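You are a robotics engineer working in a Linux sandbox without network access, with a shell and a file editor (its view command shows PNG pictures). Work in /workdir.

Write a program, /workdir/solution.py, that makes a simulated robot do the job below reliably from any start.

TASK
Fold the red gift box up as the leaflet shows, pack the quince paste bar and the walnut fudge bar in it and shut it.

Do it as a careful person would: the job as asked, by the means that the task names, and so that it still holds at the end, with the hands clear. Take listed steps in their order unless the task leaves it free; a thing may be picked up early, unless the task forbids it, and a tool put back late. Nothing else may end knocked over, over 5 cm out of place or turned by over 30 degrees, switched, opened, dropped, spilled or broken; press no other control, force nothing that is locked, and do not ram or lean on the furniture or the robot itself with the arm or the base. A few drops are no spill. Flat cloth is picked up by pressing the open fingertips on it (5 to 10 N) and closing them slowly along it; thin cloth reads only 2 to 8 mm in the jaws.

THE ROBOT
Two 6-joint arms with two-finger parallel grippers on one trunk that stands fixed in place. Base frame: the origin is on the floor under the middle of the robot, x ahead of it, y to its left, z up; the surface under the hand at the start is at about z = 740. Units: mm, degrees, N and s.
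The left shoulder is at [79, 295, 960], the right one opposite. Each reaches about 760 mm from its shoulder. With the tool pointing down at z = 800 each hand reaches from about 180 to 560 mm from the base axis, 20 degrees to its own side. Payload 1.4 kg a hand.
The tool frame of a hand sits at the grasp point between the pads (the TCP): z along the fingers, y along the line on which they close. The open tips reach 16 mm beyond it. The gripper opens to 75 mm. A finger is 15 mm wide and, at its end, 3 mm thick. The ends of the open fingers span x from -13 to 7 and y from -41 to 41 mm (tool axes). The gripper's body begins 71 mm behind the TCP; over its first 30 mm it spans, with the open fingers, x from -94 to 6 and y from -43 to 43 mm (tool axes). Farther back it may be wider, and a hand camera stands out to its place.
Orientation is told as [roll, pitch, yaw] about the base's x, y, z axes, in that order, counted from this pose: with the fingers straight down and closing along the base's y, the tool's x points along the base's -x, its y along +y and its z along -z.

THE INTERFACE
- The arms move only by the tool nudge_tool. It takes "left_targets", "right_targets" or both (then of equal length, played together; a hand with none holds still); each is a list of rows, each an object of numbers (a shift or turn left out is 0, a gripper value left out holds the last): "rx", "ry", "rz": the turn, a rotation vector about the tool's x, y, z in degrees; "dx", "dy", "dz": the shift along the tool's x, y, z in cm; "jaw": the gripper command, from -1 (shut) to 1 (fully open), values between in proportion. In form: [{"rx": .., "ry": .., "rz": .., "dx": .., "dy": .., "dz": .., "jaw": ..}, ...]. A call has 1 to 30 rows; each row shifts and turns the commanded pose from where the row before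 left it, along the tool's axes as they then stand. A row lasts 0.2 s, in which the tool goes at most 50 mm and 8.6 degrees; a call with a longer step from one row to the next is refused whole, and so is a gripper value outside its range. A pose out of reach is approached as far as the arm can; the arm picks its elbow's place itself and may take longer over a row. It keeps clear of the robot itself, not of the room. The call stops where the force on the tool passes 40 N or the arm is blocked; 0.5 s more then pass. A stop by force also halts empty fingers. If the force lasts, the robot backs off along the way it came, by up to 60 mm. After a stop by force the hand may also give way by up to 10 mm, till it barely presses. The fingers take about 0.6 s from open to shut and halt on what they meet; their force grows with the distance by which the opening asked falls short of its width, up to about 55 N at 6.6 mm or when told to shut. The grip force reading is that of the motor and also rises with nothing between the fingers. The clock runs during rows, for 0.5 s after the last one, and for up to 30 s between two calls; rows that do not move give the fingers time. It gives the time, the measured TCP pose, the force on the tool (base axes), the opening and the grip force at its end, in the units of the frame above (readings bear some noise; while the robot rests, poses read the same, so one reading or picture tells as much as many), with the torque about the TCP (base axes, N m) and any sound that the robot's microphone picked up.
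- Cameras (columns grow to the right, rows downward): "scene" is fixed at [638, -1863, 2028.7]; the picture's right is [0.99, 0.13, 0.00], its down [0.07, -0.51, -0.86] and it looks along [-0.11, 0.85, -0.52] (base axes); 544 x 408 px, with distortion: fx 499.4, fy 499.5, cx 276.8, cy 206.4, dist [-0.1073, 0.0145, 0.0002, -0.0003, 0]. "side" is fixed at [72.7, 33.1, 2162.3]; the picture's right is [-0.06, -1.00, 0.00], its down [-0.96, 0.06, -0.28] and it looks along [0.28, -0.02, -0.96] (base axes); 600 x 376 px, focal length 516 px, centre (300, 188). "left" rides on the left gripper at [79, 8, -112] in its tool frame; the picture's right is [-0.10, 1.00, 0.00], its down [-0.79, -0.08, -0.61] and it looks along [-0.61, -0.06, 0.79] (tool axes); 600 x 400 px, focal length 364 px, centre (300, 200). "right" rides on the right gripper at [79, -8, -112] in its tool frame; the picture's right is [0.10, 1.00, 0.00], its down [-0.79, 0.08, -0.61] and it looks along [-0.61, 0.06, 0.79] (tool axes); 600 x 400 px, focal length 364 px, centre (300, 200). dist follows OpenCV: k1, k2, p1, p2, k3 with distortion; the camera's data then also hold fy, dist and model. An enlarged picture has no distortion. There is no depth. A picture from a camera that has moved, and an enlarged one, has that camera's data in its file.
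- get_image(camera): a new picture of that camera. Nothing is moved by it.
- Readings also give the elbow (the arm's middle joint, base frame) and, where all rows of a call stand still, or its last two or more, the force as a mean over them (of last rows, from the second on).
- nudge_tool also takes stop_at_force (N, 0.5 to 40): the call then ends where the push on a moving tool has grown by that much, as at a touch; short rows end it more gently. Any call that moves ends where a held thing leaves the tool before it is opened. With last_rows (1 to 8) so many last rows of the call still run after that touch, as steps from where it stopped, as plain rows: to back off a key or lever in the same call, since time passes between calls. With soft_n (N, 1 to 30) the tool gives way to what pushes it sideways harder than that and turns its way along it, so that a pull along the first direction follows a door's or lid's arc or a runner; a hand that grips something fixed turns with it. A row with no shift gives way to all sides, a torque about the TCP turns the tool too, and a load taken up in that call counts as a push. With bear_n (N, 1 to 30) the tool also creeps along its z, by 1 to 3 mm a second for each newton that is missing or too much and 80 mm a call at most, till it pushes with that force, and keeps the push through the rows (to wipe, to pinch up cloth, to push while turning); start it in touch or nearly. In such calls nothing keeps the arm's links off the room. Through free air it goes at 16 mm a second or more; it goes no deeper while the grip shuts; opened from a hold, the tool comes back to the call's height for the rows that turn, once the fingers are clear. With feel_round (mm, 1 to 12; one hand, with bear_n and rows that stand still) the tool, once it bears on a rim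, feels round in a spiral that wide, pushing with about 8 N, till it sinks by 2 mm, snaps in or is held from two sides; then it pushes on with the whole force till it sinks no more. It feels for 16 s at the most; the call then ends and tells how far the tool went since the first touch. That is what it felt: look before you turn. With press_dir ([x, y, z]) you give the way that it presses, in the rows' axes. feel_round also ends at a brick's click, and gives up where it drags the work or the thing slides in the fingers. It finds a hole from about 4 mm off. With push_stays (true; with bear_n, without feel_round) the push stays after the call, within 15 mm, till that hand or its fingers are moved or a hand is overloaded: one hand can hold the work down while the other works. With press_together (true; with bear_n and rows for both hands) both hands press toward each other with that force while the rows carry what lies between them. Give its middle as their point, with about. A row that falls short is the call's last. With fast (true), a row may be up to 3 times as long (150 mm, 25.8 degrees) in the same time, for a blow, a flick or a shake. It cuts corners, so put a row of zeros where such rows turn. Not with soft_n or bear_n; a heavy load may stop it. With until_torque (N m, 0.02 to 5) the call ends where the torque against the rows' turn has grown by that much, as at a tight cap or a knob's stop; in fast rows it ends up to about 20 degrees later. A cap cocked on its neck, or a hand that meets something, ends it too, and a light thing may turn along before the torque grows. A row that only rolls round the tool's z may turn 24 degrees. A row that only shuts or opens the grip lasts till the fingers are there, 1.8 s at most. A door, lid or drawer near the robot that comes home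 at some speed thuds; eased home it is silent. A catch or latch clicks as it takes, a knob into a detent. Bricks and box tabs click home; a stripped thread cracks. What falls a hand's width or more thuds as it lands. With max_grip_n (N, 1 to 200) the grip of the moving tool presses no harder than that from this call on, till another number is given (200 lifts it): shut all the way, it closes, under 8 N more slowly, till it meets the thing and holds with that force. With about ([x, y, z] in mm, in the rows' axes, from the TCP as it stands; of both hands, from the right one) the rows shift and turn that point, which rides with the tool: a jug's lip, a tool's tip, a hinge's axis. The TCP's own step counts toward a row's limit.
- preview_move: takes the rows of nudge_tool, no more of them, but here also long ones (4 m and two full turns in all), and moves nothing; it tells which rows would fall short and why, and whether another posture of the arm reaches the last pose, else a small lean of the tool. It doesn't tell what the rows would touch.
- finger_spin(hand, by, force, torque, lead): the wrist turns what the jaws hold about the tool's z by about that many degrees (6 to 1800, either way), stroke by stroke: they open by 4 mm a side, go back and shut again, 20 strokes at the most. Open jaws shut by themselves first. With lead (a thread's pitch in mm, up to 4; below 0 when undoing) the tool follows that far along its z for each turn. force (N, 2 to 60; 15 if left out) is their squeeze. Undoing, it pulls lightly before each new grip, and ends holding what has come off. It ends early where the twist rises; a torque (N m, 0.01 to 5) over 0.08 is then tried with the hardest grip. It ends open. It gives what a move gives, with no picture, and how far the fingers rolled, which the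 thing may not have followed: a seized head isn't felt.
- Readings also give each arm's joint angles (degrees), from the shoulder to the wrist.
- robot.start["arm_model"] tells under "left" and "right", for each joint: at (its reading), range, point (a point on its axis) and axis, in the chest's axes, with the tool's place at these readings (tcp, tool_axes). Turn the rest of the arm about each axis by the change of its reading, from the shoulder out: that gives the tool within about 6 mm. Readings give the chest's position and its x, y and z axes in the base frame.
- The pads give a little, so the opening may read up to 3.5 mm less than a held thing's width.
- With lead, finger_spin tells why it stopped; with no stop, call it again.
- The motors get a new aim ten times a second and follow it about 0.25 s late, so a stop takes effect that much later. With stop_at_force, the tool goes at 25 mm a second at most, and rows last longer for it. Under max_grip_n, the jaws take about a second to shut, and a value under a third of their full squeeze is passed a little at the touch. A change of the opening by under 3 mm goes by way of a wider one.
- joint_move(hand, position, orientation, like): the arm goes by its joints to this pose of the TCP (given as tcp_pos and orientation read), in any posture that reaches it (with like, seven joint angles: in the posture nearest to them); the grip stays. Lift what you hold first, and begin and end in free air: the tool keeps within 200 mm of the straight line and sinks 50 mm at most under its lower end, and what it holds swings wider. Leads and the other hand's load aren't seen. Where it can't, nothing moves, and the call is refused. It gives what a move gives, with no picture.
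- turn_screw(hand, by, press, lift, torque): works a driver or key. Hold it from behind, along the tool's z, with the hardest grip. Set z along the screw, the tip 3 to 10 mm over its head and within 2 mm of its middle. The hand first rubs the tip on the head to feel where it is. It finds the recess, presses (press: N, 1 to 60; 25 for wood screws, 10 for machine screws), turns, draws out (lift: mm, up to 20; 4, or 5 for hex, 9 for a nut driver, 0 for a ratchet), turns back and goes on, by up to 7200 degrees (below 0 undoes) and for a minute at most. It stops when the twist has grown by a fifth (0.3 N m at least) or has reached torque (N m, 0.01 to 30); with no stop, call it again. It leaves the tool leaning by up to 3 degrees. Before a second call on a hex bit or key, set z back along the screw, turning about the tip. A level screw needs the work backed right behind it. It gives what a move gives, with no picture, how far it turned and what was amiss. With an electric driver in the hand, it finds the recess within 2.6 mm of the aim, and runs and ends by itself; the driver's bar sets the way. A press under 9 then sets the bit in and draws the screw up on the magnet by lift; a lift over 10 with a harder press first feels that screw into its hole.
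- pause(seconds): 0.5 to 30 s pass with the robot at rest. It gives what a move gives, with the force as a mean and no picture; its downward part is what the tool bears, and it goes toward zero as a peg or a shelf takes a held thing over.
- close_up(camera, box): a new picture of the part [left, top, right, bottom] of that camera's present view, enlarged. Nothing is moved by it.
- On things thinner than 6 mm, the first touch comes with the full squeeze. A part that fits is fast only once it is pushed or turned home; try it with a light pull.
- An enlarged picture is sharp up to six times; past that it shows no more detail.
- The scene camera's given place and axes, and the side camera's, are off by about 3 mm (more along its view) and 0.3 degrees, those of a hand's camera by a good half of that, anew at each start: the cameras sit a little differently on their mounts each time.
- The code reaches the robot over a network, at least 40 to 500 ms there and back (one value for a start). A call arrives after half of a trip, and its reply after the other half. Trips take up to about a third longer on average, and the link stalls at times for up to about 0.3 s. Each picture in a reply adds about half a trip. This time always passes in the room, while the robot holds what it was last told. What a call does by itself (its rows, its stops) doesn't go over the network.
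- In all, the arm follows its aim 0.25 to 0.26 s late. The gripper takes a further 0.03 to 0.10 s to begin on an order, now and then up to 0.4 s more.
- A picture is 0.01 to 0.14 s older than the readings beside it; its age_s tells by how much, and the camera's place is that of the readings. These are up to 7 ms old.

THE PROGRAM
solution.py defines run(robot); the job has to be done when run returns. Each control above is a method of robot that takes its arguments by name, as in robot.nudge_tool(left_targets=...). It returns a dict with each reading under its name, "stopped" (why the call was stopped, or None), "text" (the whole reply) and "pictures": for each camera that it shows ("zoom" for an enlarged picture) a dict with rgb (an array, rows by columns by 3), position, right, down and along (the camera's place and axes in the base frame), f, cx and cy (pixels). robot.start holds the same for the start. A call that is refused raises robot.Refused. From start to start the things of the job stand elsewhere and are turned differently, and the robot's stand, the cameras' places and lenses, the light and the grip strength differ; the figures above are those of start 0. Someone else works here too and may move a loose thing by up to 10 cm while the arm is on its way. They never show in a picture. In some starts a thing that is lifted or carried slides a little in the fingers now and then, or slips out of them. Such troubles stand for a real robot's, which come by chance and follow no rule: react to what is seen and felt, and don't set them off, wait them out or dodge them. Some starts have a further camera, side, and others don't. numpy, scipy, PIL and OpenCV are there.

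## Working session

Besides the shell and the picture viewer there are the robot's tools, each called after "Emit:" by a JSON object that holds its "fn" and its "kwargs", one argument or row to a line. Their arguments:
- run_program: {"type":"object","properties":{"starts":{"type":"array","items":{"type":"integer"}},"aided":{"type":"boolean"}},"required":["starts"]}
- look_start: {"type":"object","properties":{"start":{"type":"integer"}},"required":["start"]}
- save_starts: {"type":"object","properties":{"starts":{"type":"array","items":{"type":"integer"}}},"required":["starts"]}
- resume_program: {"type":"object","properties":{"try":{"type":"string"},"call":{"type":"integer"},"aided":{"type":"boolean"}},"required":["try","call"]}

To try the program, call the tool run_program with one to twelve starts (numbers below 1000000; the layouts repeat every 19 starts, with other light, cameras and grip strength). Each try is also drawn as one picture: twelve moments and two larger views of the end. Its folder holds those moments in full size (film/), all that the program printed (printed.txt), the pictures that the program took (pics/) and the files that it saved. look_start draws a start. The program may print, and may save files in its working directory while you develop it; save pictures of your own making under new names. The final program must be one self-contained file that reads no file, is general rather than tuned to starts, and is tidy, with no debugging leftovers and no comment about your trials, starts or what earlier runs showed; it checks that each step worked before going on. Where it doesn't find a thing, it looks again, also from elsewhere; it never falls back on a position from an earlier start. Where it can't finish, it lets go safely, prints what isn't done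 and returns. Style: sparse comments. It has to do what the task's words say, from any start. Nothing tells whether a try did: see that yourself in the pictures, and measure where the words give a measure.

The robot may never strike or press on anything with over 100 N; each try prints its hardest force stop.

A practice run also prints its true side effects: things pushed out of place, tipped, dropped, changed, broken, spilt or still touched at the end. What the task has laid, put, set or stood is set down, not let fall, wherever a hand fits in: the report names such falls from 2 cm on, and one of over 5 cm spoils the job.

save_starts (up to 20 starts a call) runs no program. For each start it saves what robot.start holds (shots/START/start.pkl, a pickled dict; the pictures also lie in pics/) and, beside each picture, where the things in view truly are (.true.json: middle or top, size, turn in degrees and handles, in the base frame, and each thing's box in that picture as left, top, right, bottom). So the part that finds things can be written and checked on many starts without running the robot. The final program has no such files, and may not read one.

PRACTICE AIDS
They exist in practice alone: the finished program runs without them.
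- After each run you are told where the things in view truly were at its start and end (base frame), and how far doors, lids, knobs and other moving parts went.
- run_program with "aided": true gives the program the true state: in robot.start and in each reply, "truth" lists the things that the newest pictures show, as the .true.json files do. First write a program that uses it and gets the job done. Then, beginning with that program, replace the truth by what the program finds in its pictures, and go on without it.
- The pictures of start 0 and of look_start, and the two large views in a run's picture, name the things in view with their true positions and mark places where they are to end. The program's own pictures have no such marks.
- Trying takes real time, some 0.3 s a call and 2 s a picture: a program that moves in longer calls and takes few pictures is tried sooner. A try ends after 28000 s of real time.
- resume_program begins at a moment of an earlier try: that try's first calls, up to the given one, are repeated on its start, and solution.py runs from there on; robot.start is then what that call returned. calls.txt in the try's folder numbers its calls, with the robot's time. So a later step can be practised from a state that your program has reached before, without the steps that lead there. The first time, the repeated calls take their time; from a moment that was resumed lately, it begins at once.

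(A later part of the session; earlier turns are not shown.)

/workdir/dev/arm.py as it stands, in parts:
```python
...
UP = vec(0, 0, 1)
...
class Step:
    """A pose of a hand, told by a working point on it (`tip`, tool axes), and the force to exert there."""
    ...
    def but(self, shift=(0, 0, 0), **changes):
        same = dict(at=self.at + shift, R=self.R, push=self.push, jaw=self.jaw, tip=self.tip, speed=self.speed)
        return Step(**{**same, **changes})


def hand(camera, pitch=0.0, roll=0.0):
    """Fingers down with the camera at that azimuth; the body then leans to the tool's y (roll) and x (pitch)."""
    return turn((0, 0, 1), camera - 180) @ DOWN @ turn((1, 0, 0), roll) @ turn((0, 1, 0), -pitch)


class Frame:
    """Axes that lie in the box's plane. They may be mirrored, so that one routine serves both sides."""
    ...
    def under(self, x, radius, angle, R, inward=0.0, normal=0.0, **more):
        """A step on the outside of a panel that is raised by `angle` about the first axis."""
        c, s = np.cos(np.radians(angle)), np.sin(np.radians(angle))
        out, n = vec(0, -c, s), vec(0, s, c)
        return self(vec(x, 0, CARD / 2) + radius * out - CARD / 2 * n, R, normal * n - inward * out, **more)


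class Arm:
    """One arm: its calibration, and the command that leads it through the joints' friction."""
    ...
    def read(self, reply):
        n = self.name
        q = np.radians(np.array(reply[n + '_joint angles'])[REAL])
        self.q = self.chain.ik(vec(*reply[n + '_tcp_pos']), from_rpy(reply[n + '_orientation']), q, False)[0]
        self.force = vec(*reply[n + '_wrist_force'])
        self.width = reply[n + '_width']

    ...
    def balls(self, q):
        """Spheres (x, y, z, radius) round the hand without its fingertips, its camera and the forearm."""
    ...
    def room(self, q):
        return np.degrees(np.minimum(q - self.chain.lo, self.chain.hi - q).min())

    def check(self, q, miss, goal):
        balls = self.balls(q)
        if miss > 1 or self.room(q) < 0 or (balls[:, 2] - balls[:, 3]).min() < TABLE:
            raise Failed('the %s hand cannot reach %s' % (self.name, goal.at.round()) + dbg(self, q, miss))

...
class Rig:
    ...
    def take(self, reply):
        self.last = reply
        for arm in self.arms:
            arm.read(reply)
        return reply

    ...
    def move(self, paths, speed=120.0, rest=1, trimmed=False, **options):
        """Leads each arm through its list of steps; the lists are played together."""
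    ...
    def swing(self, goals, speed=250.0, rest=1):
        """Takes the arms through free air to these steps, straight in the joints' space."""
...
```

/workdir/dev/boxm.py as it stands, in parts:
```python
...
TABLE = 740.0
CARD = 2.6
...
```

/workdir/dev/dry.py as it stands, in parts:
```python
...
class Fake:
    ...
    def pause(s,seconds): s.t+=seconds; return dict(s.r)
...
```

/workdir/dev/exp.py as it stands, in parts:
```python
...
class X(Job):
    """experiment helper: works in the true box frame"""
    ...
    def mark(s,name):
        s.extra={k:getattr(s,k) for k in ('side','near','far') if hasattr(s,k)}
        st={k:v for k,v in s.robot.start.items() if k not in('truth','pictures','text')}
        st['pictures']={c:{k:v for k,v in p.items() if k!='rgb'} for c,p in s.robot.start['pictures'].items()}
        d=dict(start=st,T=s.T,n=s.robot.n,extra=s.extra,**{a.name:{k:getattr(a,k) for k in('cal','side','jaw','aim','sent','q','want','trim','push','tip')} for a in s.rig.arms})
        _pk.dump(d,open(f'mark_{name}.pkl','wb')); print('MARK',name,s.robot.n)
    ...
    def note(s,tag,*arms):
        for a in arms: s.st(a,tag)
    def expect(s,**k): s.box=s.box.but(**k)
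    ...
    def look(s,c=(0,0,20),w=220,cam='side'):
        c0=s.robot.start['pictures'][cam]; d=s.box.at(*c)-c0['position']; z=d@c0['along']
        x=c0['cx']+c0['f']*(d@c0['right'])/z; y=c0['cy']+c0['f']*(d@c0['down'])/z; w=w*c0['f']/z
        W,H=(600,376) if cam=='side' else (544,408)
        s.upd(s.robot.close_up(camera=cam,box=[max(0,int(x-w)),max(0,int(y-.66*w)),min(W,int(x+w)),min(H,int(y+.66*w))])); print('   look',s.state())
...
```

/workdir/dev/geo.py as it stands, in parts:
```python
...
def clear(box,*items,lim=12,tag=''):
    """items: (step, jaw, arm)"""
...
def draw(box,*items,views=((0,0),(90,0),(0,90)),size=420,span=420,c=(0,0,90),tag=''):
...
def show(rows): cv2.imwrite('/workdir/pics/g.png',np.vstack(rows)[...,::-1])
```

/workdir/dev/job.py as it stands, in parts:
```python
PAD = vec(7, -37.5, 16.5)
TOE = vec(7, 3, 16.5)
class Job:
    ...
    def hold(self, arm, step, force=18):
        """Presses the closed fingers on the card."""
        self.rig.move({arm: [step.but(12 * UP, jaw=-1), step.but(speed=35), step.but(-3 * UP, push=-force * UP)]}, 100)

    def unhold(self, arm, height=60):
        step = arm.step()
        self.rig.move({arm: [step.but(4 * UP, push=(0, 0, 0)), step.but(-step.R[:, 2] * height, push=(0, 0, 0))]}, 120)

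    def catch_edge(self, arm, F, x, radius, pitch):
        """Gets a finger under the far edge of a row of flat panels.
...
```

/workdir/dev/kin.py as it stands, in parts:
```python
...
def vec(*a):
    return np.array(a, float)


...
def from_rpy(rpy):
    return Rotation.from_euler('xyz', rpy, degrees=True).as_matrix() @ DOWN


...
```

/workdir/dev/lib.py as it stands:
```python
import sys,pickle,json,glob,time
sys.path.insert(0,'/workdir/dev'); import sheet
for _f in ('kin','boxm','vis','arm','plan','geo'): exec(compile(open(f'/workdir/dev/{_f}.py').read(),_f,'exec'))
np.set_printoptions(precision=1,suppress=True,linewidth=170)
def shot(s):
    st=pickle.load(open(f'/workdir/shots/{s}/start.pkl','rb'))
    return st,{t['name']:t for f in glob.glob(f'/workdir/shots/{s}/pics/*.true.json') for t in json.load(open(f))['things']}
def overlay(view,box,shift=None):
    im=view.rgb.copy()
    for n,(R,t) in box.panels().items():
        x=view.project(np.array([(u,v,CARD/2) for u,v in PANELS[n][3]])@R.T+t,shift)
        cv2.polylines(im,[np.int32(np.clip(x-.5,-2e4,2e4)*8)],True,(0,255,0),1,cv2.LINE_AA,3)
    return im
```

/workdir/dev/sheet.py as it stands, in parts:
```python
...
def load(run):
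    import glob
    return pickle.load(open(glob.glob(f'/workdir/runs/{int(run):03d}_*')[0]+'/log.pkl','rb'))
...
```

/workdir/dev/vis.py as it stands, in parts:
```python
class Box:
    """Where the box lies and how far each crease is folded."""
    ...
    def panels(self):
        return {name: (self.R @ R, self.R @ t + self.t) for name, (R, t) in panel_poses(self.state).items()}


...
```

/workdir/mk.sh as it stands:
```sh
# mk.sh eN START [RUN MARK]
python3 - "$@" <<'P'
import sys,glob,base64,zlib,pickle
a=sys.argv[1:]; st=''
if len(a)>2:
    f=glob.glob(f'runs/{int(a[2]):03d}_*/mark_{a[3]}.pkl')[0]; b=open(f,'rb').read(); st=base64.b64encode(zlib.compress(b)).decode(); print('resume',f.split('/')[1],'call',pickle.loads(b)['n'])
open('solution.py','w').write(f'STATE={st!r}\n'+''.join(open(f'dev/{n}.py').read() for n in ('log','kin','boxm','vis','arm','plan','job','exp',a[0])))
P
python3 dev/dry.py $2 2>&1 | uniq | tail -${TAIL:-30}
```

View /workdir/pics/g.png

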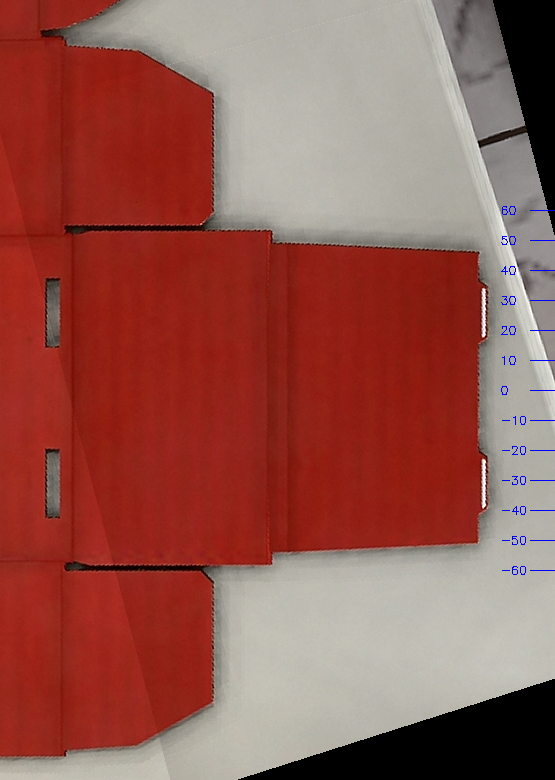

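```bash
cd /workdir && cat > dev/job2.py <<'P'

    def side_frame(self, side):
        """The frame on a side wall's crease, its second axis inward; the arm on that side and the other one."""
        return Frame(self.box, (0, 1), (-side, 0), (side * 88.3, 0)), *self.arms[::-side]

    def pin(self, side):
        """Holds the base down with the other arm, for the work on this side."""
        W, arm, other = self.side_frame(side)
        press = W((-3, 121, CARD), hand(180, 30, 12), jaw=-1, tip=(7, 0, 16.5))
        self.rig.swing({arm: W((-30, -70, 170), hand(180, 25, -35), jaw=-1), other: press.but(-170 * press.R[:, 2] + 20 * UP)})
        self.rig.move({other: [press.but(-60 * press.R[:, 2])]}, 200)
        self.hold(other, press, 18)
        self.note('pin', other)

    def unpin(self, side):
        self.unhold(self.arms[side > 0 and 0 or (side < 0)], 170)

    def fold_ears(self, side):
        W, arm, _ = self.side_frame(side)
        for ear, s in (('fear', -1), ('bear', 1)):
            name = ear + ('R' if side > 0 else 'L')
            R = W((0, 0, 0), hand(180, 25 if s < 0 else 12, -48)).R

            def on(angle, force=0.0, back=0.0, speed=None):
                E, t = self.box.but(**{name: angle}).panels()[name]
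                p = E @ vec(side * 123, s * 72, -5) + t
                p[2] = TABLE + 18 + max(angle, 0) / 20
                return Step(p - back * R[:, 2], R, force * E[:, 2], -1, speed=speed)
            self.rig.move({arm: [on(-25, back=90), on(-25), on(0, 0, speed=60), on(25, 2.5), on(50, 3.5), on(75, 4), on(100, 4), on(128, 4)]}, 100)
            self.note(name, arm)
            self.rig.take(self.robot.pause(seconds=4))
            self.note(name, arm)
            self.rig.move({arm: [on(100, 1.5), on(75, 0, speed=30), on(55, speed=40), on(50, back=90)]}, 120)
            self.expect(**{name: 72})
            self.note(name + ' off', arm)

    def raise_side(self, side):
        W, arm, _ = self.side_frame(side)
        n = 'R' if side > 0 else 'L'
        self.rig.move({arm: [W((-5, -146, 60), hand(180, 8, -8), jaw=1, tip=PAD)]}, 200)
        self.catch_edge(arm, W, -5, 135.4, 8)

        def curl(radius, angle, roll, inward=0, normal=0, jaw=1, pitch=8):
            return W.under(-5, radius, angle, hand(180, pitch, -roll), inward, normal, jaw=jaw, tip=(7, -18.75 * (jaw + 1), 16.5))
        self.rig.move({arm: [curl(131, 9, 30, 5), curl(128, 18, 44, 4, 1), curl(116, 30, 52, 2, 2), curl(114, 45, 52, 0, 2.5)]}, 80)
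        self.note('side 45', arm)
        self.rig.move({arm: [curl(114, 65, 48, 0, 2.5, 0.2, 15), curl(114, 90, 40, 0, 2.5, -0.2, 20)]}, 100, rest=15)
        self.note('side 90', arm)
        self.rig.move({arm: [curl(114, 65, 48, 0, 0, -0.2, 20), curl(114, 45, 52, 0, 0, -0.2, 20), curl(165, 35, 52, 0, 0, -0.2, 20),
                             curl(200, 50, 40, 0, 0, -0.2, 20)]}, 120)
        self.expect(**{'outer' + n: 48, 'top' + n: 3})
        self.note('side off', arm)

    def roll_side(self, side):
        W, arm, _ = self.side_frame(side)
        n = 'R' if side > 0 else 'L'

        def curl(radius, angle, roll, normal=0):
            return W.under(-5, radius, angle, hand(180, 25, -roll), 0, normal, jaw=-1, tip=TOE)

        def over(angle, roll, width, force, radius=46):
            c, s = np.cos(np.radians(angle)), np.sin(np.radians(angle))
            at = vec(-5, 3.3, 66) + radius * vec(0, s, c) + (1.3 + angle / 55) * vec(0, -c, s)
            return W(at, hand(180, 30, -roll), force * vec(0, c, -s), width / 37.5 - 1, (7, width / 2 + (3 if angle < 90 else 0), 16.5))
        self.rig.move({arm: [curl(190, 35, 52), curl(160, 30, 55), curl(112, 35, 55), curl(112, 60, 50, 1), curl(112, 88, 40, 2.5)]}, 120)
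        self.note('roll 0', arm)
        for step in ((20, 36, 0, 4.5), (45, 30, 0, 5), (70, 22, 30, 5), (95, 10, 66, 5), (120, 3, 62, 5), (140, 0, 48, 5), (160, 0, 28, 4), (175, 0, 12, 2)):
            self.rig.move({arm: [over(*step)]}, 60)
            self.note('roll %d' % step[0], arm)
        self.rig.move({arm: [W((-5, 3.3, 22), hand(180, 30, 0), jaw=-1, tip=(7, 0, 16.5))]}, rest=3)
        self.note('pinched', arm)
        self.rig.move({arm: [W((-5, 3.3, 22), hand(180, 30, 0), (0, 0, -10), jaw=-1, tip=(7, 0, 16.5))]}, rest=3)
        self.note('pressed', arm)
        self.rig.move({arm: [W((-5, 3.3, 24), hand(180, 30, 0), jaw=-0.3, tip=(7, 0, 16.5))]}, rest=3)
        self.note('open', arm)
        self.rig.move({arm: [W((-5, 3.3, 24), hand(180, 30, 0), jaw=0.3, tip=(7, 0, 16.5)), W((-50, 3.3, 150), hand(180, 30, 0), tip=(7, 0, 16.5))]})
        self.expect(**{'outer' + n: 90, 'top' + n: 90, 'inner' + n: 90, 'fear' + n: 90, 'bear' + n: 90, 'front': 88, 'back': 88})
        self.note('rolled', arm)
P
python3 - <<'P'
s=open('dev/job2.py').read()
s=s.replace("self.unhold(self.arms[side > 0 and 0 or (side < 0)], 170)","self.unhold(self.side_frame(side)[2], 170)")
open('dev/job2.py','w').write(s)
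s=open('mk.sh').read().replace("'job','exp'","'job','job2','exp'"); open('mk.sh','w').write(s)
P
cat > dev/e17.py <<'P'
def go(robot):
    x=X(robot)
    x.pin(-1); x.fold_ears(-1); x.unpin(-1); x.mark('earsL')
    x.pin(1); x.fold_ears(1); x.mark('ears'); x.look(w=260); x.raise_side(1); x.unpin(1); x.mark('outerR')
    x.pin(-1); x.raise_side(-1); x.mark('outer'); x.look(w=260); x.roll_side(-1); x.mark('rollL'); x.look(w=200)
P
HIT=1 sh mk.sh e17 17 43 A
```

```text
resume 043_start17 call 72
call 78 touch l/fearL/fing@1
call 81 touch l/wingL/fing@0
call 82 touch r/base/fing@0 r/front/fing@0 r/fearR/body@0 r/outerR/fing@0
call 88 touch r/fearR/fing@0
call 91 touch r/wingR/fing@0
call 100 touch l/base/fing@0 l/front/fing@0 l/fearL/body@0 l/bearL/fing@0 l/outerL/fing@0
call 123 touch l/fearL/fing@0
sim time 140.10000000000053
```

```bash
cd /workdir && cat > dev/t21.py <<'P'
from lib import *
st,_=shot(17); L=Arm('left',st); Rr=Arm('right',st)
box=Box(406,-4,-91,front=83,back=76); side=-1
W=Frame(box,(0,1),(-side,0),(side*88.3,0))
press=W((-3,121,CARD),hand(180,30,12),jaw=-1,tip=(7,0,16.5))
for ear,s,pitch in (('fear',-1,25),('bear',1,12),('bear',1,28)):
    name=ear+'L'; R=W((0,0,0),hand(180,pitch,-48)).R
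    for a in (-25,0,25,50,75,100,128):
        E,t=box.but(**{name:a}).panels()[name]; p=E@vec(side*123,s*72,-5)+t; z=p[2]; p[2]=TABLE+18+max(a,0)/20
        b=box.but(**{name:max(a,0)},**({'fearL':75} if s>0 else {}))
        clear(b,(Step(p,R),-1,L),(press,-1,Rr),tag=f'{name} {pitch} {a} {z-TABLE:.0f}')
def over(angle, roll, width, radius=46):
    c, s = np.cos(np.radians(angle)), np.sin(np.radians(angle))
    at = vec(-5, 3.3, 66) + radius * vec(0, s, c) + (1.3 + angle / 55) * vec(0, -c, s)
    return W(at, hand(180, 30, -roll), (0,0,0), width / 37.5 - 1, (7, width / 2 + (3 if angle < 90 else 0), 16.5))
rows=[]
for step in ((0,40,0),(20, 36, 0), (45, 30, 0), (70, 22, 30), (95, 10, 66), (120, 3, 62), (140, 0, 48), (160, 0, 28), (175, 0, 12)):
    b=box.but(front=88,back=88,fearL=90,bearL=90,fearR=75,bearR=75,outerR=50,outerL=92,topL=step[0]/2,innerL=step[0]/2); S=over(*step)
    clear(b,(S,S.jaw,L),(press,-1,Rr),tag=step)
    if step[0] in(45,95,140): rows.append(draw(b,(S,S.jaw,L),(press,-1,Rr),tag=step))
show(rows)
P
cd dev && python3 t21.py
```

```text
fearL 25 -25 16 | 0:fearL/fing 3, 1:base/tip 0
fearL 25 0 18 | 0:fearL/tip 0(deep 6), 1:base/tip 0
fearL 25 25 20 | 0:fearL/tip 0, 1:base/tip 0
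fearL 25 50 22 | 0:fearL/tip 1, 1:base/tip 0
fearL 25 75 23 | 0:fearL/tip 2, 1:base/tip 0
fearL 25 100 24 | 0:fearL/tip 0, 1:base/tip 0
fearL 25 128 23 | 0:front/fing 10, 0:fearL/tip 0(deep 1), 1:base/tip 0
bearL 12 -25 13 | 0:bearL/fing 0(deep 0), 1:base/tip 0
bearL 12 0 17 | 0:bearL/tip 0(deep 12), 1:base/tip 0
bearL 12 25 21 | 0:bearL/tip 0(deep 3), 1:base/tip 0
bearL 12 50 25 | 0:bearL/tip 0(deep 0), 1:base/tip 0
bearL 12 75 27 | 0:bearL/tip 0, 1:base/tip 0
bearL 12 100 28 | 0:bearL/tip 2, 0:wingL/fing 0(deep 15), 1:base/tip 0
bearL 12 128 27 | 0:bearL/tip 0, 0:wingL/fing 0(deep 21), 1:base/tip 0
bearL 28 -25 13 | 0:bearL/fing 0(deep 13), 1:base/tip 0
bearL 28 0 17 | 0:bearL/tip 0(deep 12), 0:outerL/tip 11, 1:base/tip 0
bearL 28 25 21 | 0:bearL/tip 0(deep 8), 0:outerL/tip 12, 1:base/tip 0
bearL 28 50 25 | 0:bearL/tip 0(deep 1), 1:base/tip 0
bearL 28 75 27 | 0:bearL/tip 0, 1:base/tip 0
bearL 28 100 28 | 0:fearL/fing 7, 0:bearL/tip 1, 1:base/tip 0
bearL 28 128 27 | 0:fearL/fing 5, 0:bearL/tip 1, 0:wingL/fing 7, 1:base/tip 0
(0, 40, 0) | 0:innerL/tip 1, 1:base/tip 0, 1:front/fing 9, 1:lid/fing 11, 1:fearR/body 5, 1:wingR/fing 11
(20, 36, 0) | 0:innerL/tip 0, 1:base/tip 0, 1:front/fing 9, 1:lid/fing 11, 1:fearR/body 5, 1:wingR/fing 11
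(45, 30, 0) | 0:innerL/tip 0, 1:base/tip 0, 1:front/fing 9, 1:lid/fing 11, 1:fearR/body 5, 1:wingR/fing 11
(70, 22, 30) | 0:outerL/tip 9, 0:topL/tip 4, 0:innerL/tip 0(deep 3), 1:base/tip 0, 1:front/fing 9, 1:lid/fing 11, 1:fearR/body 5, 1:wingR/fing 11
(95, 10, 66) | 0:innerL/tip 0(deep 0), 1:base/tip 0, 1:front/fing 9, 1:lid/fing 11, 1:fearR/body 5, 1:wingR/fing 11, HANDS fing/body 33
(120, 3, 62) | 0:innerL/tip 0, 1:base/tip 0, 1:front/fing 9, 1:lid/fing 11, 1:fearR/body 5, 1:wingR/fing 11, HANDS fing/body 26
(140, 0, 48) | 0:innerL/tip 0, 1:base/tip 0, 1:front/fing 9, 1:lid/fing 11, 1:fearR/body 5, 1:wingR/fing 11, HANDS arm/arm 26
(160, 0, 28) | 0:fearL/tip 6, 0:bearL/tip 6, 0:outerL/tip 4, 0:topL/fing 6, 0:innerL/tip 0(deep 25), 1:base/tip 0, 1:front/fing 9, 1:lid/fing 11, 1:fearR/body 5, 1:wingR/fing 11, HANDS arm/arm 28
(175, 0, 12) | 0:fearL/tip 2, 0:bearL/tip 2, 0:outerL/tip 0(deep 23), 0:topL/fing 2, 0:innerL/tip 0(deep 23), 1:base/tip 0, 1:front/fing 9, 1:lid/fing 11, 1:fearR/body 5, 1:wingR/fing 11, HANDS arm/arm 31
```

View /workdir/pics/g.png

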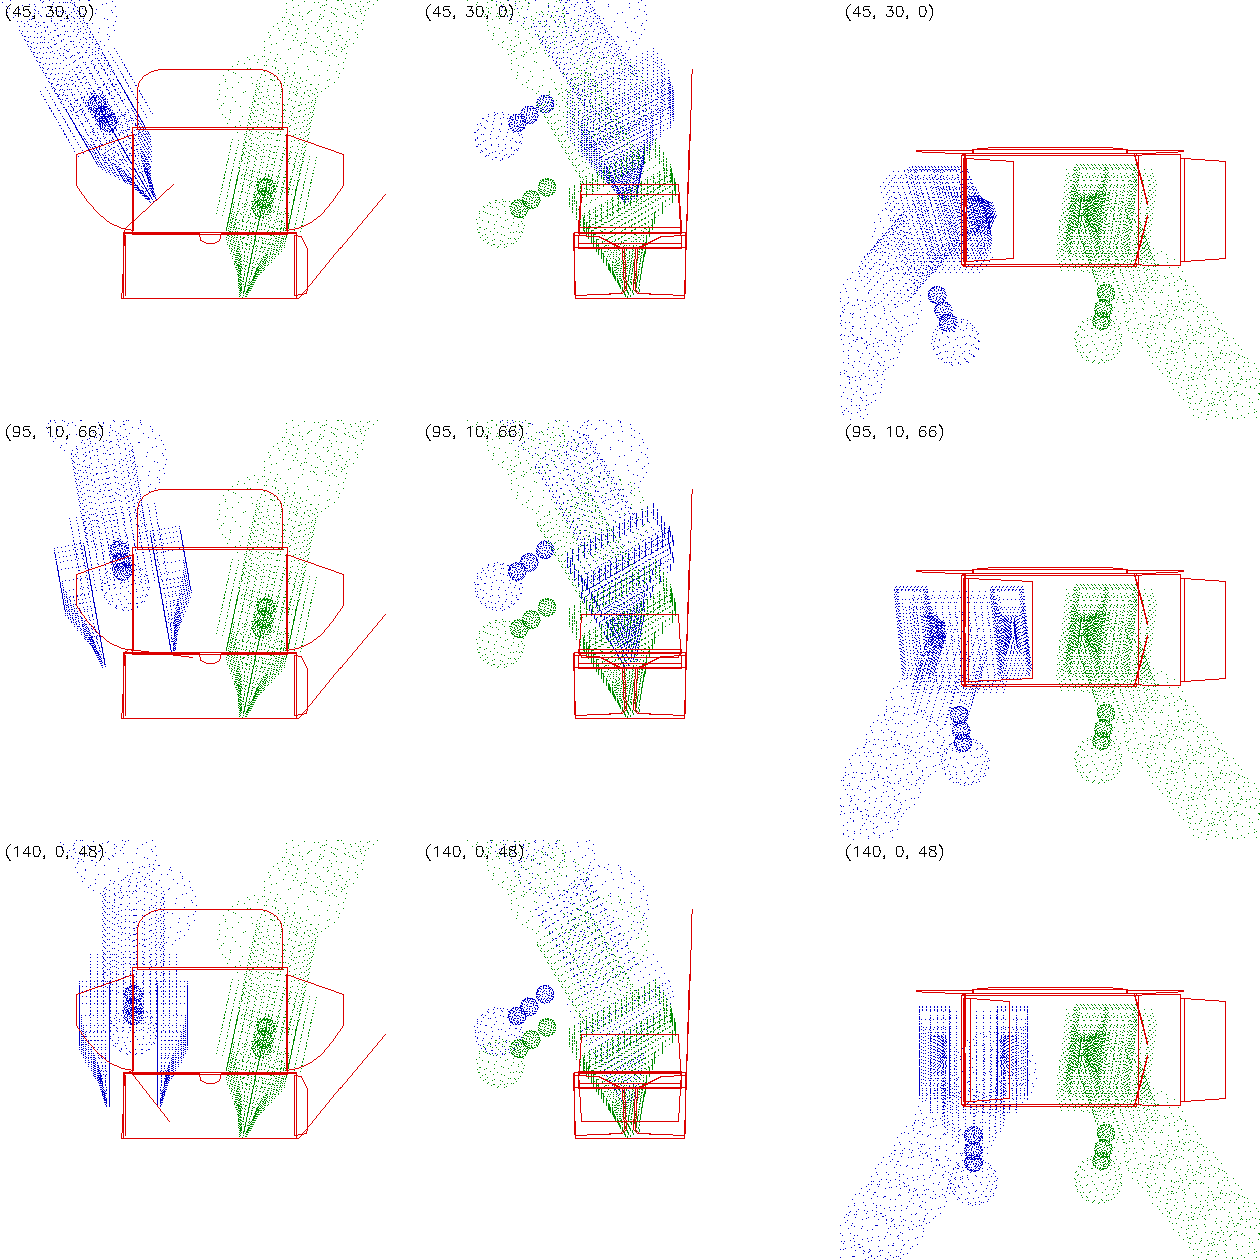

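```bash
cd /workdir && python3 - <<'P'
s=open('dev/job2.py').read()
s=s.replace("""            R = W((0, 0, 0), hand(180, 25 if s < 0 else 12, -48)).R

            def on(angle, force=0.0, back=0.0, speed=None):
""","""
            def on(angle, force=0.0, back=0.0, speed=None):
                R = W((0, 0, 0), hand(180, 25 if s < 0 else np.clip(angle * 0.3, 0, 30), -48)).R
""")
s=s.replace("(175, 0, 12, 2)","(175, 0, 14, 2)")
open('dev/job2.py','w').write(s)
P
HIT=1 sh mk.sh e17 17 43 A
```

```text
resume 043_start17 call 72
call 78 touch l/fearL/fing@1
call 82 touch r/base/fing@0 r/front/fing@0 r/fearR/body@0 r/outerR/fing@0
call 88 touch r/fearR/fing@0
call 100 touch l/base/fing@0 l/front/fing@0 l/fearL/body@0 l/bearL/fing@0 l/outerL/fing@0
call 121 touch l/fearL/fing@0
call 123 touch l/fearL/fing@0
sim time 142.10000000000048
```

Emit:
{"fn": "resume_program", "kwargs": {
  "try": "043_start17",
  "call": 72,
  "aided": true
}}

```text
start 17: the program crashed; ended at 202 s after 4 calls; force stops 0; side effects: gift box is still touched; picture: runs/044_start17/film.png
truly, at the start (base frame, mm): red gift box middle [458.0, -45.0, 741.0], turned -49.0 degrees; quince paste bar middle [435.0, 341.0, 749.0], turned -130.0 degrees; red gift box inside top [461.0, -43.0, 743.0], turned -49.0 degrees; walnut fudge bar middle [392.0, -300.0, 749.0], turned -36.0 degrees; red gift box left inner wall middle [333.0, 101.0, 741.0], turned to 0.0 degrees (shut 90.0, open 0.0); red gift box left wall top middle [356.0, 74.0, 741.0], turned to 0.0 degrees (shut 90.0, open 0.0); red gift box left front ear middle [322.0, -18.0, 741.0], turned to -0.0 degrees (shut 90.0, open 0.0); red gift box left outer wall middle [379.0, 47.0, 741.0], turned to -0.0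 degrees (shut 90.0, open 0.0); red gift box left back ear middle [452.0, 93.0, 741.0], turned to 0.0 degrees (shut 90.0, open 0.0); red gift box front wall middle [392.0, -101.0, 741.0], turned to 0.0 degrees (shut 90.0, open 0.0); red gift box left lid wing middle [522.0, 143.0, 741.0], turned to 0.0 degrees (shut 90.0, open 0.0); red gift box back wall middle [524.0, 11.0, 741.0], turned to -0.0 degrees (shut 90.0, open 0.0); red gift box right front ear middle [464.0, -183.0, 741.0], turned to -0.0 degrees (shut 90.0, open 0.0); red gift box lid middle [588.0, 66.0, 741.0], turned to -0.0 degrees (shut 90.0, open 0.0); red gift box right outer wall middle [536.0, -137.0, 741.0], turned to -0.0 degrees (shut 90.0, open 0.0)
truly, at the end (base frame, mm): red gift box middle [405.0, -3.0, 741.0], turned -91.0 degrees; quince paste bar middle [435.0, 341.0, 749.0], turned -130.0 degrees; red gift box inside top [409.0, -3.0, 743.0], turned -91.0 degrees; walnut fudge bar middle [392.0, -300.0, 749.0], turned -36.0 degrees; red gift box front wall middle [347.0, -1.0, 773.0], turned to 83.4 degrees (shut 90.0, open 0.0); red gift box back wall middle [467.0, -4.0, 773.0], turned to 74.9 degrees (shut 90.0, open 0.0); red gift box right outer wall middle [402.0, -124.0, 742.0], turned to 0.1 degrees (shut 90.0, open 0.0); red gift box right front ear middle [345.0, -110.0, 772.0], turned to -0.6 degrees (shut 90.0, open 0.0); red gift box right back ear middle [465.0, -113.0, 771.0], turned to -0.9 degrees (shut 90.0, open 0.0); red gift box left front ear middle [349.0, 108.0, 772.0], turned to -0.6 degrees (shut 90.0, open 0.0); red gift box right wall top middle [401.0, -159.0, 742.0], turned to 0.2 degrees (shut 90.0, open 0.0); red gift box lid middle [490.0, -4.0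, 855.0], turned to -0.1 degrees (shut 90.0, open 0.0); red gift box left inner wall middle [409.0, 190.0, 742.0], turned to -0.0 degrees (shut 90.0, open 0.0); red gift box left wall top middle [408.0, 154.0, 742.0], turned to -0.0 degrees (shut 90.0, open 0.0); red gift box right lid wing middle [487.0, -105.0, 855.0], turned to 0.1 degrees (shut 90.0, open 0.0); red gift box left outer wall middle [408.0, 118.0, 742.0], turned to 0.2 degrees (shut 90.0, open 0.0)
truly, parts that move: red gift box left inner wall turns from 90 (shut) to 0 (open) degrees: 0 at the start, 0 to 0 on the way, -0 at the end; red gift box left wall top turns from 90 (shut) to 0 (open) degrees: 0 at the start, 0 to 0 on the way, -0 at the end; red gift box left front ear turns from 90 (shut) to 0 (open) degrees: -0 at the start, -14.2 to 0.1 on the way, -0.6 at the end; red gift box left outer wall turns from 90 (shut) to 0 (open) degrees: -0 at the start, -0 to 3.8 on the way, 0.2 at the end; red gift box left back ear turns from 90 (shut) to 0 (open) degrees: 0 at the start, -7.2 to 0 on the way, -0.9 at the end; red gift box front wall turns from 90 (shut) to 0 (open) degrees: 0 at the start, 0 to 141.8 on the way, 83.4 at the end; red gift box left lid wing turns from 90 (shut) to 0 (open) degrees: 0 at the start, 0 to 0 on the way, -0 at the end; red gift box back wall turns from 90 (shut) to 0 (open) degrees: -0 at the start, -0.4 to 138.5 on the way, 74.9 at the end
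pin r 75 tip (31 -7 -5) err (3 5 4) rot (0 -1 -1) F (3 -5 25) w0.0 | fearL=-0.6 bearL=-0.9 front=83 back=75 fearR=-0.6 tuck=-1.3 bearR=-0.9 box 405,-3,741 -91 0
real time 19.1 calls 76
Traceback (most recent call last):
  File "solution.py", line 920, in run
    try: go(robot)
         ~~^^^^^^^
  File "solution.py", line 993, in go
    x.pin(-1); x.fold_ears(-1); x.unpin(-1); x.mark('earsL')
               ~~~~~~~~~~~^^^^
  File "solution.py", line 855, in fold_ears
    self.rig.move({arm: [on(-25, back=90), on(-25), on(0, 0, speed=60), on(25, 2.5), on(50, 3.5), on(75, 4), on(100, 4), on(128, 4)]}, 100)
    ~~~~~~~~~~~~~^^^^^^^^^^^^^^^^^^^^^^^^^^^^^^^^^^^^^^^^^^^^^^^^^^^^^^^^^^^^^^^^^^^^^^^^^^^^^^^^^^^^^^^^^^^^^^^^^^^^^^^^^^^^^^^^^^^^^^^^^^
  File "solution.py", line 539, in move
    return self.play(rows, **options)
           ~~~~~~~~~^^^^^^^^^^^^^^^^^
  File "solution.py", line 510, in play
    raise Failed([l for l in reply['text'].split('\n') if 'out of reach' in l][0])
<run_path>.Failed: left hand out of reach, approached as far as the arm can: row 7 (row 7: the arm would meet the robot's body; short by 16.0 mm and 1.0 degrees)
```

```bash
cd /workdir && cat $(ls -d runs/* | tail -1)/printed.txt | sed 's/tuck=-1.3 //; s/ rot ([^)]*)//' | cut -c1-210 | head -48
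```

```text
pin r 75 tip (31 -7 -5) err (3 5 4) F (3 -5 25) w0.0 | fearL=-0.6 bearL=-0.9 front=83 back=75 fearR=-0.6 bearR=-0.9 box 405,-3,741 -91 0
real time 19.1 calls 76
Traceback (most recent call last):
  File "solution.py", line 920, in run
    try: go(robot)
         ~~^^^^^^^
  File "solution.py", line 993, in go
    x.pin(-1); x.fold_ears(-1); x.unpin(-1); x.mark('earsL')
               ~~~~~~~~~~~^^^^
  File "solution.py", line 855, in fold_ears
    self.rig.move({arm: [on(-25, back=90), on(-25), on(0, 0, speed=60), on(25, 2.5), on(50, 3.5), on(75, 4), on(100, 4), on(128, 4)]}, 100)
    ~~~~~~~~~~~~~^^^^^^^^^^^^^^^^^^^^^^^^^^^^^^^^^^^^^^^^^^^^^^^^^^^^^^^^^^^^^^^^^^^^^^^^^^^^^^^^^^^^^^^^^^^^^^^^^^^^^^^^^^^^^^^^^^^^^^^^^^
  File "solution.py", line 539, in move
    return self.play(rows, **options)
           ~~~~~~~~~^^^^^^^^^^^^^^^^^
  File "solution.py", line 510, in play
    raise Failed([l for l in reply['text'].split('\n') if 'out of reach' in l][0])
<run_path>.Failed: left hand out of reach, approached as far as the arm can: row 7 (row 7: the arm would meet the robot's body; short by 16.0 mm and 1.0 degrees)
```

```bash
cd /workdir && cat > dev/t22.py <<'P'
from lib import *
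import os,re
for d in sorted(glob.glob('/workdir/runs/*')):
    if not os.path.exists(d+'/log.pkl'): continue
    L=pickle.load(open(d+'/log.pkl','rb'))
    for i,(n,k,r) in enumerate(L):
        t=r.get('text','')
        for l in t.split('\n'):
            if "robot's body" in l and i:
                h='left' if l.startswith('left') else 'right'
                if h+'_tcp_pos' not in r: continue
                p=np.array(r[h+'_tcp_pos']); R=from_rpy(r[h+'_orientation'])
                print(d[-12:],i,h,l[-70:],'| tcp',p,'cam',p+R@vec(79,0,-112),'wrist',p+R@vec(-44.5,0,-170),len(k.get(h+'_targets',[])))
P
cd dev; python3 t22.py
```

```text
/008_start16 7 left  the arm would meet the robot's body; short by 4.0 mm and 1.0 degrees) | tcp [252.4  42.6 809.7] cam [223.2 123.9 916.1] wrist [191.2   2.5 969.5] 14
/019_start12 10 left the arm would meet the robot's body; short by 10.0 mm and 0.0 degrees) | tcp [272.3 151.5 777.1] cam [211.8 243.5 858.7] wrist [159.9 128.3 910.2] 8
/044_start17 4 left the arm would meet the robot's body; short by 16.0 mm and 1.0 degrees) | tcp [306.  182.8 833.4] cam [188.3 240.7 873.1] wrist [276.3 310.  950.9] 20
```

```bash
cd /workdir && ls runs/044_start17/film | head -20 && python3 -c "
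import cv2,glob
f=sorted(glob.glob('runs/044_start17/film/*'))[-3:]; print(f)
"
```

```text
00_87s.png
01_94s.png
02_106s.png
03_114s.png
04_125s.png
05_134s.png
06_150s.png
07_159s.png
08_172s.png
09_181s.png
10_202s.png
11_202s.png
['runs/044_start17/film/09_181s.png', 'runs/044_start17/film/10_202s.png', 'runs/044_start17/film/11_202s.png']
```

View /workdir/runs/044_start17/film/11_202s.png

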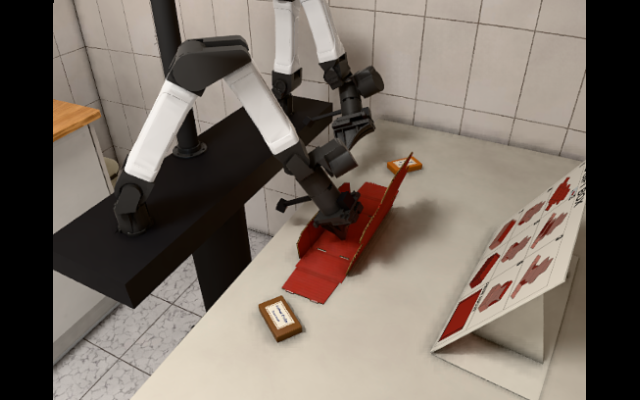

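```bash
cd /workdir && python3 - <<'P'
s=open('dev/arm.py').read()
s=s.replace("""        balls = self.balls(q)
        if miss > 1 or self.room(q) < 0 or (balls[:, 2] - balls[:, 3]).min() < TABLE:""","""        balls = self.balls(q)
        to_trunk = np.hypot(np.maximum(balls[:, 0] - 168, 0), np.maximum(np.abs(balls[:, 2] - 875) - 30, 0)) - balls[:, 3]
        if miss > 1 or self.room(q) < 0 or (balls[:, 2] - balls[:, 3]).min() < TABLE or to_trunk.min() < 0:""")
open('dev/arm.py','w').write(s)
s=open('dev/job2.py').read()
s=s.replace("hand(180, 25 if s < 0 else np.clip(angle * 0.3, 0, 30), -48)","hand(180, 10 if s < 0 else np.clip(angle * 0.3, 0, 30), -48)").replace("on(-25, back=90), on(-25),","on(-30, back=70), on(-30),")
open('dev/job2.py','w').write(s)
P
HIT=1 sh mk.sh e17 17 43 A
```

```text
resume 043_start17 call 72
call 82 touch r/base/fing@0 r/front/fing@0 r/fearR/body@0 r/outerR/fing@0
call 100 touch l/base/fing@0 l/front/fing@0 l/fearL/body@0 l/bearL/fing@0 l/outerL/fing@0
call 121 touch l/fearL/fing@0
call 123 touch l/fearL/fing@0
sim time 140.90000000000052
```

Emit:
{"fn": "resume_program", "kwargs": {
  "try": "043_start17",
  "call": 72,
  "aided": true
}}

```text
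start 17: the program ran to its end; ended at 333 s after 53 calls; force stops 0; side effects: gift box is still touched; picture: runs/045_start17/film.png
truly, at the start (base frame, mm): red gift box middle [458.0, -45.0, 741.0], turned -49.0 degrees; quince paste bar middle [435.0, 341.0, 749.0], turned -130.0 degrees; red gift box inside top [461.0, -43.0, 743.0], turned -49.0 degrees; walnut fudge bar middle [392.0, -300.0, 749.0], turned -36.0 degrees; red gift box left inner wall middle [333.0, 101.0, 741.0], turned to 0.0 degrees (shut 90.0, open 0.0); red gift box left wall top middle [356.0, 74.0, 741.0], turned to 0.0 degrees (shut 90.0, open 0.0); red gift box left front ear middle [322.0, -18.0, 741.0], turned to -0.0 degrees (shut 90.0, open 0.0); red gift box left outer wall middle [379.0, 47.0, 741.0], turned to -0.0 degrees (shut 90.0, open 0.0); red gift box left back ear middle [452.0, 93.0, 741.0], turned to 0.0 degrees (shut 90.0, open 0.0); red gift box front wall middle [392.0, -101.0, 741.0], turned to 0.0 degrees (shut 90.0, open 0.0); red gift box left lid wing middle [522.0, 143.0, 741.0], turned to 0.0 degrees (shut 90.0, open 0.0); red gift box back wall middle [524.0, 11.0, 741.0], turned to -0.0 degrees (shut 90.0, open 0.0); red gift box right front ear middle [464.0, -183.0, 741.0], turned to -0.0 degrees (shut 90.0, open 0.0); red gift box lid middle [588.0, 66.0, 741.0], turned to -0.0 degrees (shut 90.0, open 0.0); red gift box right outer wall middle [536.0, -137.0, 741.0], turned to -0.0 degrees (shut 90.0, open 0.0)
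truly, at the end (base frame, mm): red gift box middle [407.0, -2.0, 741.0], turned -91.0 degrees; quince paste bar middle [435.0, 341.0, 749.0], turned -130.0 degrees; red gift box inside top [411.0, -2.0, 743.0], turned -91.0 degrees; walnut fudge bar middle [392.0, -300.0, 749.0], turned -36.0 degrees; red gift box right front ear middle [368.0, -89.0, 776.0], turned to 83.2 degrees (shut 90.0, open 0.0); red gift box front wall middle [347.0, -1.0, 773.0], turned to 79.3 degrees (shut 90.0, open 0.0); red gift box right outer wall middle [404.0, -114.0, 764.0], turned to 43.8 degrees (shut 90.0, open 0.0); red gift box right back ear middle [451.0, -96.0, 779.0], turned to 72.3 degrees (shut 90.0, open 0.0); red gift box back wall middle [474.0, -4.0, 771.0], turned to 65.4 degrees (shut 90.0, open 0.0); red gift box right wall top middle [403.0, -140.0, 789.0], turned to 3.7 degrees (shut 90.0, open 0.0); red gift box left front ear middle [372.0, 87.0, 776.0], turned to 82.0 degrees (shut 90.0, open 0.0); red gift box right inner wall middle [403.0, -163.0, 816.0], turned to 1.9 degrees (shut 90.0, open 0.0); red gift box left back ear middle [455.0, 89.0, 779.0], turned to 71.2 degrees (shut 90.0, open 0.0); red gift box lid middle [510.0, -5.0, 848.0], turned to -0.1 degrees (shut 90.0, open 0.0); red gift box right lid wing middle [507.0, -106.0, 848.0], turned to 0.0 degrees (shut 90.0, open 0.0); red gift box left outer wall middle [410.0, 119.0, 742.0], turned to 0.3 degrees (shut 90.0, open 0.0)
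truly, parts that move: red gift box left inner wall turns from 90 (shut) to 0 (open) degrees: 0 at the start, -0.7 to 24.8 on the way, 6.1 at the end; red gift box left wall top turns from 90 (shut) to 0 (open) degrees: 0 at the start, -0.7 to 42.1 on the way, 14.6 at the end; red gift box left front ear turns from 90 (shut) to 0 (open) degrees: -0 at the start, -0.6 to 142.2 on the way, 82 at the end; red gift box left outer wall turns from 90 (shut) to 0 (open) degrees: -0 at the start, -0 to 12.5 on the way, 0.3 at the end; red gift box left back ear turns from 90 (shut) to 0 (open) degrees: 0 at the start, -0.9 to 124.5 on the way, 71.2 at the end; red gift box front wall turns from 90 (shut) to 0 (open) degrees: 0 at the start, 0 to 83.4 on the way, 79.3 at the end; red gift box left lid wing turns from 90 (shut) to 0 (open) degrees: 0 at the start, 0 to 0 on the way, -0 at the end; red gift box back wall turns from 90 (shut) to 0 (open) degrees: -0 at the start, -0 to 74.9 on the way, 65.4 at the end
4 tuck=-1.3 topR=4 innerR=1.9 bearR=72 box 406,-3,741 -91 0
roll 45 l 114 tip (-48 -18 90) err (-5 13 10) rot (3 0 1) F (-2 -3 0) w0.0 | innerL=25 topL=15 fearL=82 bearL=71 front=73 back=65 fearR=83 outerR=44 tuck=-1.3 topR=4 innerR=1.9 bearR=72 box 406,-3,741 -91 0
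roll 70 l 115 tip (-49 -19 66) err (7 14 19) rot (3 -2 0) F (-2 -2 0) w30.0 | innerL=6 topL=15 fearL=82 bearL=71 front=73 back=65 fearR=83 outerR=44 tuck=-1.3 topR=4 innerR=1.9 bearR=72 box 406,-3,741 -91 0
roll 95 l 116 tip (-54 -16 44) err (16 11 21) rot (3 -4 0) F (-3 -3 0) w66.2 | innerL=6 topL=15 fearL=66 bearL=71 front=79 back=65 fearR=83 outerR=44 tuck=-1.3 topR=4 innerR=1.9 bearR=72 box 406,-3,741 -91 0
roll 120 l 117 tip (-68 -16 25) err (27 11 21) rot (2 -5 -1) F (-3 -4 1) w61.8 | innerL=6 topL=15 fearL=66 bearL=71 front=79 back=65 fearR=83 outerR=44 tuck=-1.3 topR=4 innerR=1.9 bearR=72 box 406,-2,741 -91 0
roll 140 l 118 tip (-82 -14 16) err (31 9 18) rot (2 -6 -1) F (-3 -3 1) w47.9 | innerL=6 topL=15 fearL=66 bearL=71 front=79 back=65 fearR=83 outerR=44 tuck=-1.3 topR=4 innerR=1.9 bearR=72 box 406,-2,741 -91 0
roll 160 l 119 tip (-88 -9 13) err (25 3 11) rot (0 -5 -1) F (0 0 2) w27.7 | innerL=6 topL=15 fearL=66 bearL=71 front=79 back=65 fearR=83 outerR=44 tuck=-1.3 topR=4 innerR=1.9 bearR=72 box 407,-2,741 -91 0
roll 175 l 120 tip (-88 -8 15) err (13 2 6) rot (0 -3 0) F (0 -1 1) w13.8 | innerL=6 topL=15 fearL=71 bearL=71 front=79 back=65 fearR=83 outerR=44 tuck=-1.3 topR=4 innerR=1.9 bearR=72 box 407,-2,741 -91 0
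pinched l 121 tip (-85 -6 16) err (2 0 6) rot (0 0 0) F (3 3 -2) w2.0 | innerL=6 topL=15 fearL=87 bearL=71 front=79 back=65 fearR=83 outerR=44 tuck=-1.3 topR=4 innerR=1.9 bearR=72 box 407,-2,741 -91 0
pressed l 122 tip (-83 -8 14) err (0 2 8) rot (0 0 1) F (3 4 7) w2.0 | innerL=6 topL=15 fearL=89 bearL=71 front=79 back=65 fearR=83 outerR=44 tuck=-1.3 topR=4 innerR=1.9 bearR=72 box 407,-2,741 -91 0
open l 123 tip (-92 -21 13) err (9 15 11) rot (3 -1 1) F (-1 -2 -2) w26.2 | innerL=6 topL=15 fearL=82 bearL=71 front=79 back=65 fearR=83 outerR=44 tuck=-1.3 topR=4 innerR=1.9 bearR=72 box 407,-2,741 -91 0
rolled l 124 tip (-85 -53 150) err (2 2 0) rot (0 0 0) F (-2 0 -2) w48.6 | innerL=6 topL=15 fearL=82 bearL=71 front=79 back=65 fearR=83 outerR=44 tuck=-1.3 topR=4 innerR=1.9 bearR=72 box 407,-2,741 -91 0
MARK rollL 124
   look innerL=6 topL=15 fearL=82 bearL=71 front=79 back=65 fearR=83 outerR=44 tuck=-1.3 topR=4 innerR=1.9 bearR=72 box 407,-2,741 -91 0
real time 349.5 calls 125
```

```bash
cd /workdir && cat > pr.sh <<'P'
# pr.sh N: the first N lines of the last run's prints, shortened
cat $(ls -d runs/* | tail -1)/printed.txt | sed -E 's/ rot \([^)]*\)//; s/ [a-zA-Z]+=-?[012]\.[0-9]//g' | cut -c1-200 | head -${1:-50}
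P
sh pr.sh 36
```

```text
pin r 75 tip (31 -7 -5) err (3 5 4) F (3 -6 27) w0.0 | front=83 back=75 box 405,-3,741 -91 0
fearL l 76 tip (-57 -31 27) err (-7 9 -2) F (-2 3 -1) w0.1 | fearL=142 front=74 back=75 box 405,-2,741 -91 0
fearL l 77 tip (-57 -31 27) err (-8 10 -2) F (1 2 -1) w0.1 | fearL=142 front=74 back=75 box 405,-2,741 -91 0
fearL off l 78 tip (-179 -50 79) err (1 4 1) F (-1 -1 -3) w0.1 | fearL=82 front=74 back=75 box 405,-2,741 -91 0
bearL l 79 tip (-63 31 28) err (-2 -4 -4) F (-2 -3 2) w0.1 | fearL=82 bearL=124 front=74 back=61 box 405,-2,741 -91 0
bearL l 80 tip (-62 30 28) err (-2 -4 -4) F (-1 -4 1) w0.1 | fearL=82 bearL=124 front=74 back=61 box 406,-2,741 -91 0
bearL off l 81 tip (-177 7 78) err (0 4 1) F (0 -1 -2) w0.1 | fearL=82 bearL=71 front=74 back=64 box 406,-2,741 -91 0
MARK earsL 82
pin l 85 tip (-30 -5 -2) err (-2 4 1) F (-4 -6 28) w0.1 | fearL=82 bearL=71 front=74 back=64 box 404,-3,741 -91 0
fearR r 86 tip (58 -33 28) err (10 11 -3) F (1 3 0) w0.0 | fearL=82 bearL=71 front=74 back=64 fearR=144 box 405,-3,741 -91 0
fearR r 87 tip (58 -33 27) err (9 12 -3) F (0 2 1) w0.0 | fearL=82 bearL=71 front=73 back=64 fearR=144 box 405,-3,741 -91 0
fearR off r 88 tip (182 -50 81) err (-1 4 -1) F (-1 -2 -1) w0.0 | fearL=82 bearL=71 front=73 back=64 fearR=83 box 405,-3,741 -91 0
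bearR r 89 tip (64 30 28) err (3 -3 -3) F (2 -3 3) w0.0 | fearL=82 bearL=71 front=73 back=62 fearR=83 bearR=126 box 406,-3,741 -92 0
bearR r 90 tip (64 30 28) err (3 -3 -3) F (2 -3 2) w0.0 | fearL=82 bearL=71 front=73 back=62 fearR=83 bearR=126 box 406,-3,741 -92 0
bearR off r 91 tip (181 12 79) err (-2 3 -1) F (0 0 -1) w0.0 | fearL=82 bearL=71 front=73 back=65 fearR=83 bearR=72 box 406,-3,741 -92 0
MARK ears 91
   look fearL=82 bearL=71 front=73 back=65 fearR=83 bearR=72 box 406,-3,741 -92 0
scoop up r 94 tip (193 -7 48) err (23 6 -3) F (0 0 -3) w75.2 | fearL=82 bearL=71 front=73 back=65 fearR=83 bearR=72 box 406,-3,741 -92 0
scoop r 95 tip (232 -2 31) err (3 1 1) F (-1 2 -1) w75.2 | fearL=82 bearL=71 front=73 back=65 fearR=83 bearR=72 box 406,-3,741 -92 0
catch r 96 tip (219 -3 12) err (3 2 -3) F (4 3 -1) w75.2 | fearL=82 bearL=71 front=73 back=65 fearR=83 outerR=3 topR=4 innerR=3 bearR=72 box 406,-3,741 -92 0
side 45 r 97 tip (167 -3 84) err (4 1 -3) F (2 2 -1) w75.2 | fearL=82 bearL=71 front=73 back=65 fearR=83 outerR=39 topR=12 innerR=9 bearR=72 box 406,-3,741 -92 0
side 90 r 98 tip (85 -4 119) err (5 1 -3) F (0 0 -3) w30.4 | fearL=82 bearL=71 front=73 back=65 fearR=88 outerR=85 topR=9 innerR=7 bearR=87 box 406,-4,741 -92 0
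side off r 99 tip (219 -4 156) err (-1 3 -2) F (0 -1 -2) w30.3 | fearL=82 bearL=71 front=73 back=65 fearR=83 outerR=44 topR=4 bearR=72 box 406,-4,741 -92 0
MARK outerR 100
pin r 103 tip (31 -10 -5) err (2 7 4) F (3 -5 25) w0.0 | fearL=82 bearL=71 front=73 back=65 fearR=83 outerR=44 topR=4 bearR=72 box 406,-3,741 -92 0
scoop up l 105 tip (-208 -8 48) err (-6 0 -3) F (-4 2 -1) w75.0 | innerL=12 topL=12 fearL=82 outerL=10 bearL=71 front=73 back=65 fearR=83 outerR=44 topR=4 bearR=72 box 406,-3,741 -92 0
scoop l 106 tip (-230 -8 33) err (-2 -1 -1) F (1 4 0) w75.0 | fearL=82 bearL=71 front=73 back=65 fearR=83 outerR=44 topR=4 bearR=72 box 406,-3,741 -92 0
catch l 107 tip (-217 -11 10) err (-3 2 -1) F (-3 4 -1) w75.0 | fearL=82 bearL=71 front=73 back=65 fearR=83 outerR=44 topR=4 bearR=72 box 406,-3,741 -92 0
side 45 l 108 tip (-166 -10 84) err (-3 2 -3) F (-2 4 0) w75.0 | innerL=25 topL=42 fearL=82 outerL=12 bearL=71 front=73 back=65 fearR=83 outerR=44 topR=4 bearR=72 box 406,-3,741 -92 0
side 90 l 109 tip (-80 -10 118) err (-9 3 -3) F (0 3 -1) w30.1 | innerL=25 topL=42 fearL=82 bearL=71 front=73 back=65 fearR=83 outerR=44 topR=4 bearR=72 box 406,-3,741 -92 0
side off l 110 tip (-219 -7 156) err (2 2 -2) F (0 -1 -2) w30.1 | innerL=25 topL=42 fearL=82 bearL=71 front=73 back=65 fearR=83 outerR=44 topR=4 bearR=72 box 406,-3,741 -91 0
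MARK outer 110
   look innerL=25 topL=42 fearL=82 bearL=71 front=73 back=65 fearR=83 outerR=44 topR=4 bearR=72 box 406,-3,741 -91 0
roll 0 l 112 tip (-84 -10 116) err (-8 5 -3) F (0 0 -2) w0.0 | innerL=25 topL=15 fearL=82 bearL=71 front=73 back=65 fearR=83 outerR=44 topR=4 bearR=72 box 406,-3,741 -91 0
roll 20 l 113 tip (-58 -14 109) err (-11 9 1) F (1 4 -1) w0.0 | innerL=25 topL=15 fearL=82 bearL=71 front=73 back=65 fearR=83 outerR=44 topR=4 bearR=72 box 406,-3,741 -91 0
roll 45 l 114 tip (-48 -18 90) err (-5 13 10) F (-2 -3 0) w0.0 | innerL=25 topL=15 fearL=82 bearL=71 front=73 back=65 fearR=83 outerR=44 topR=4 bearR=72 box 406,-3,741 -91 0
```

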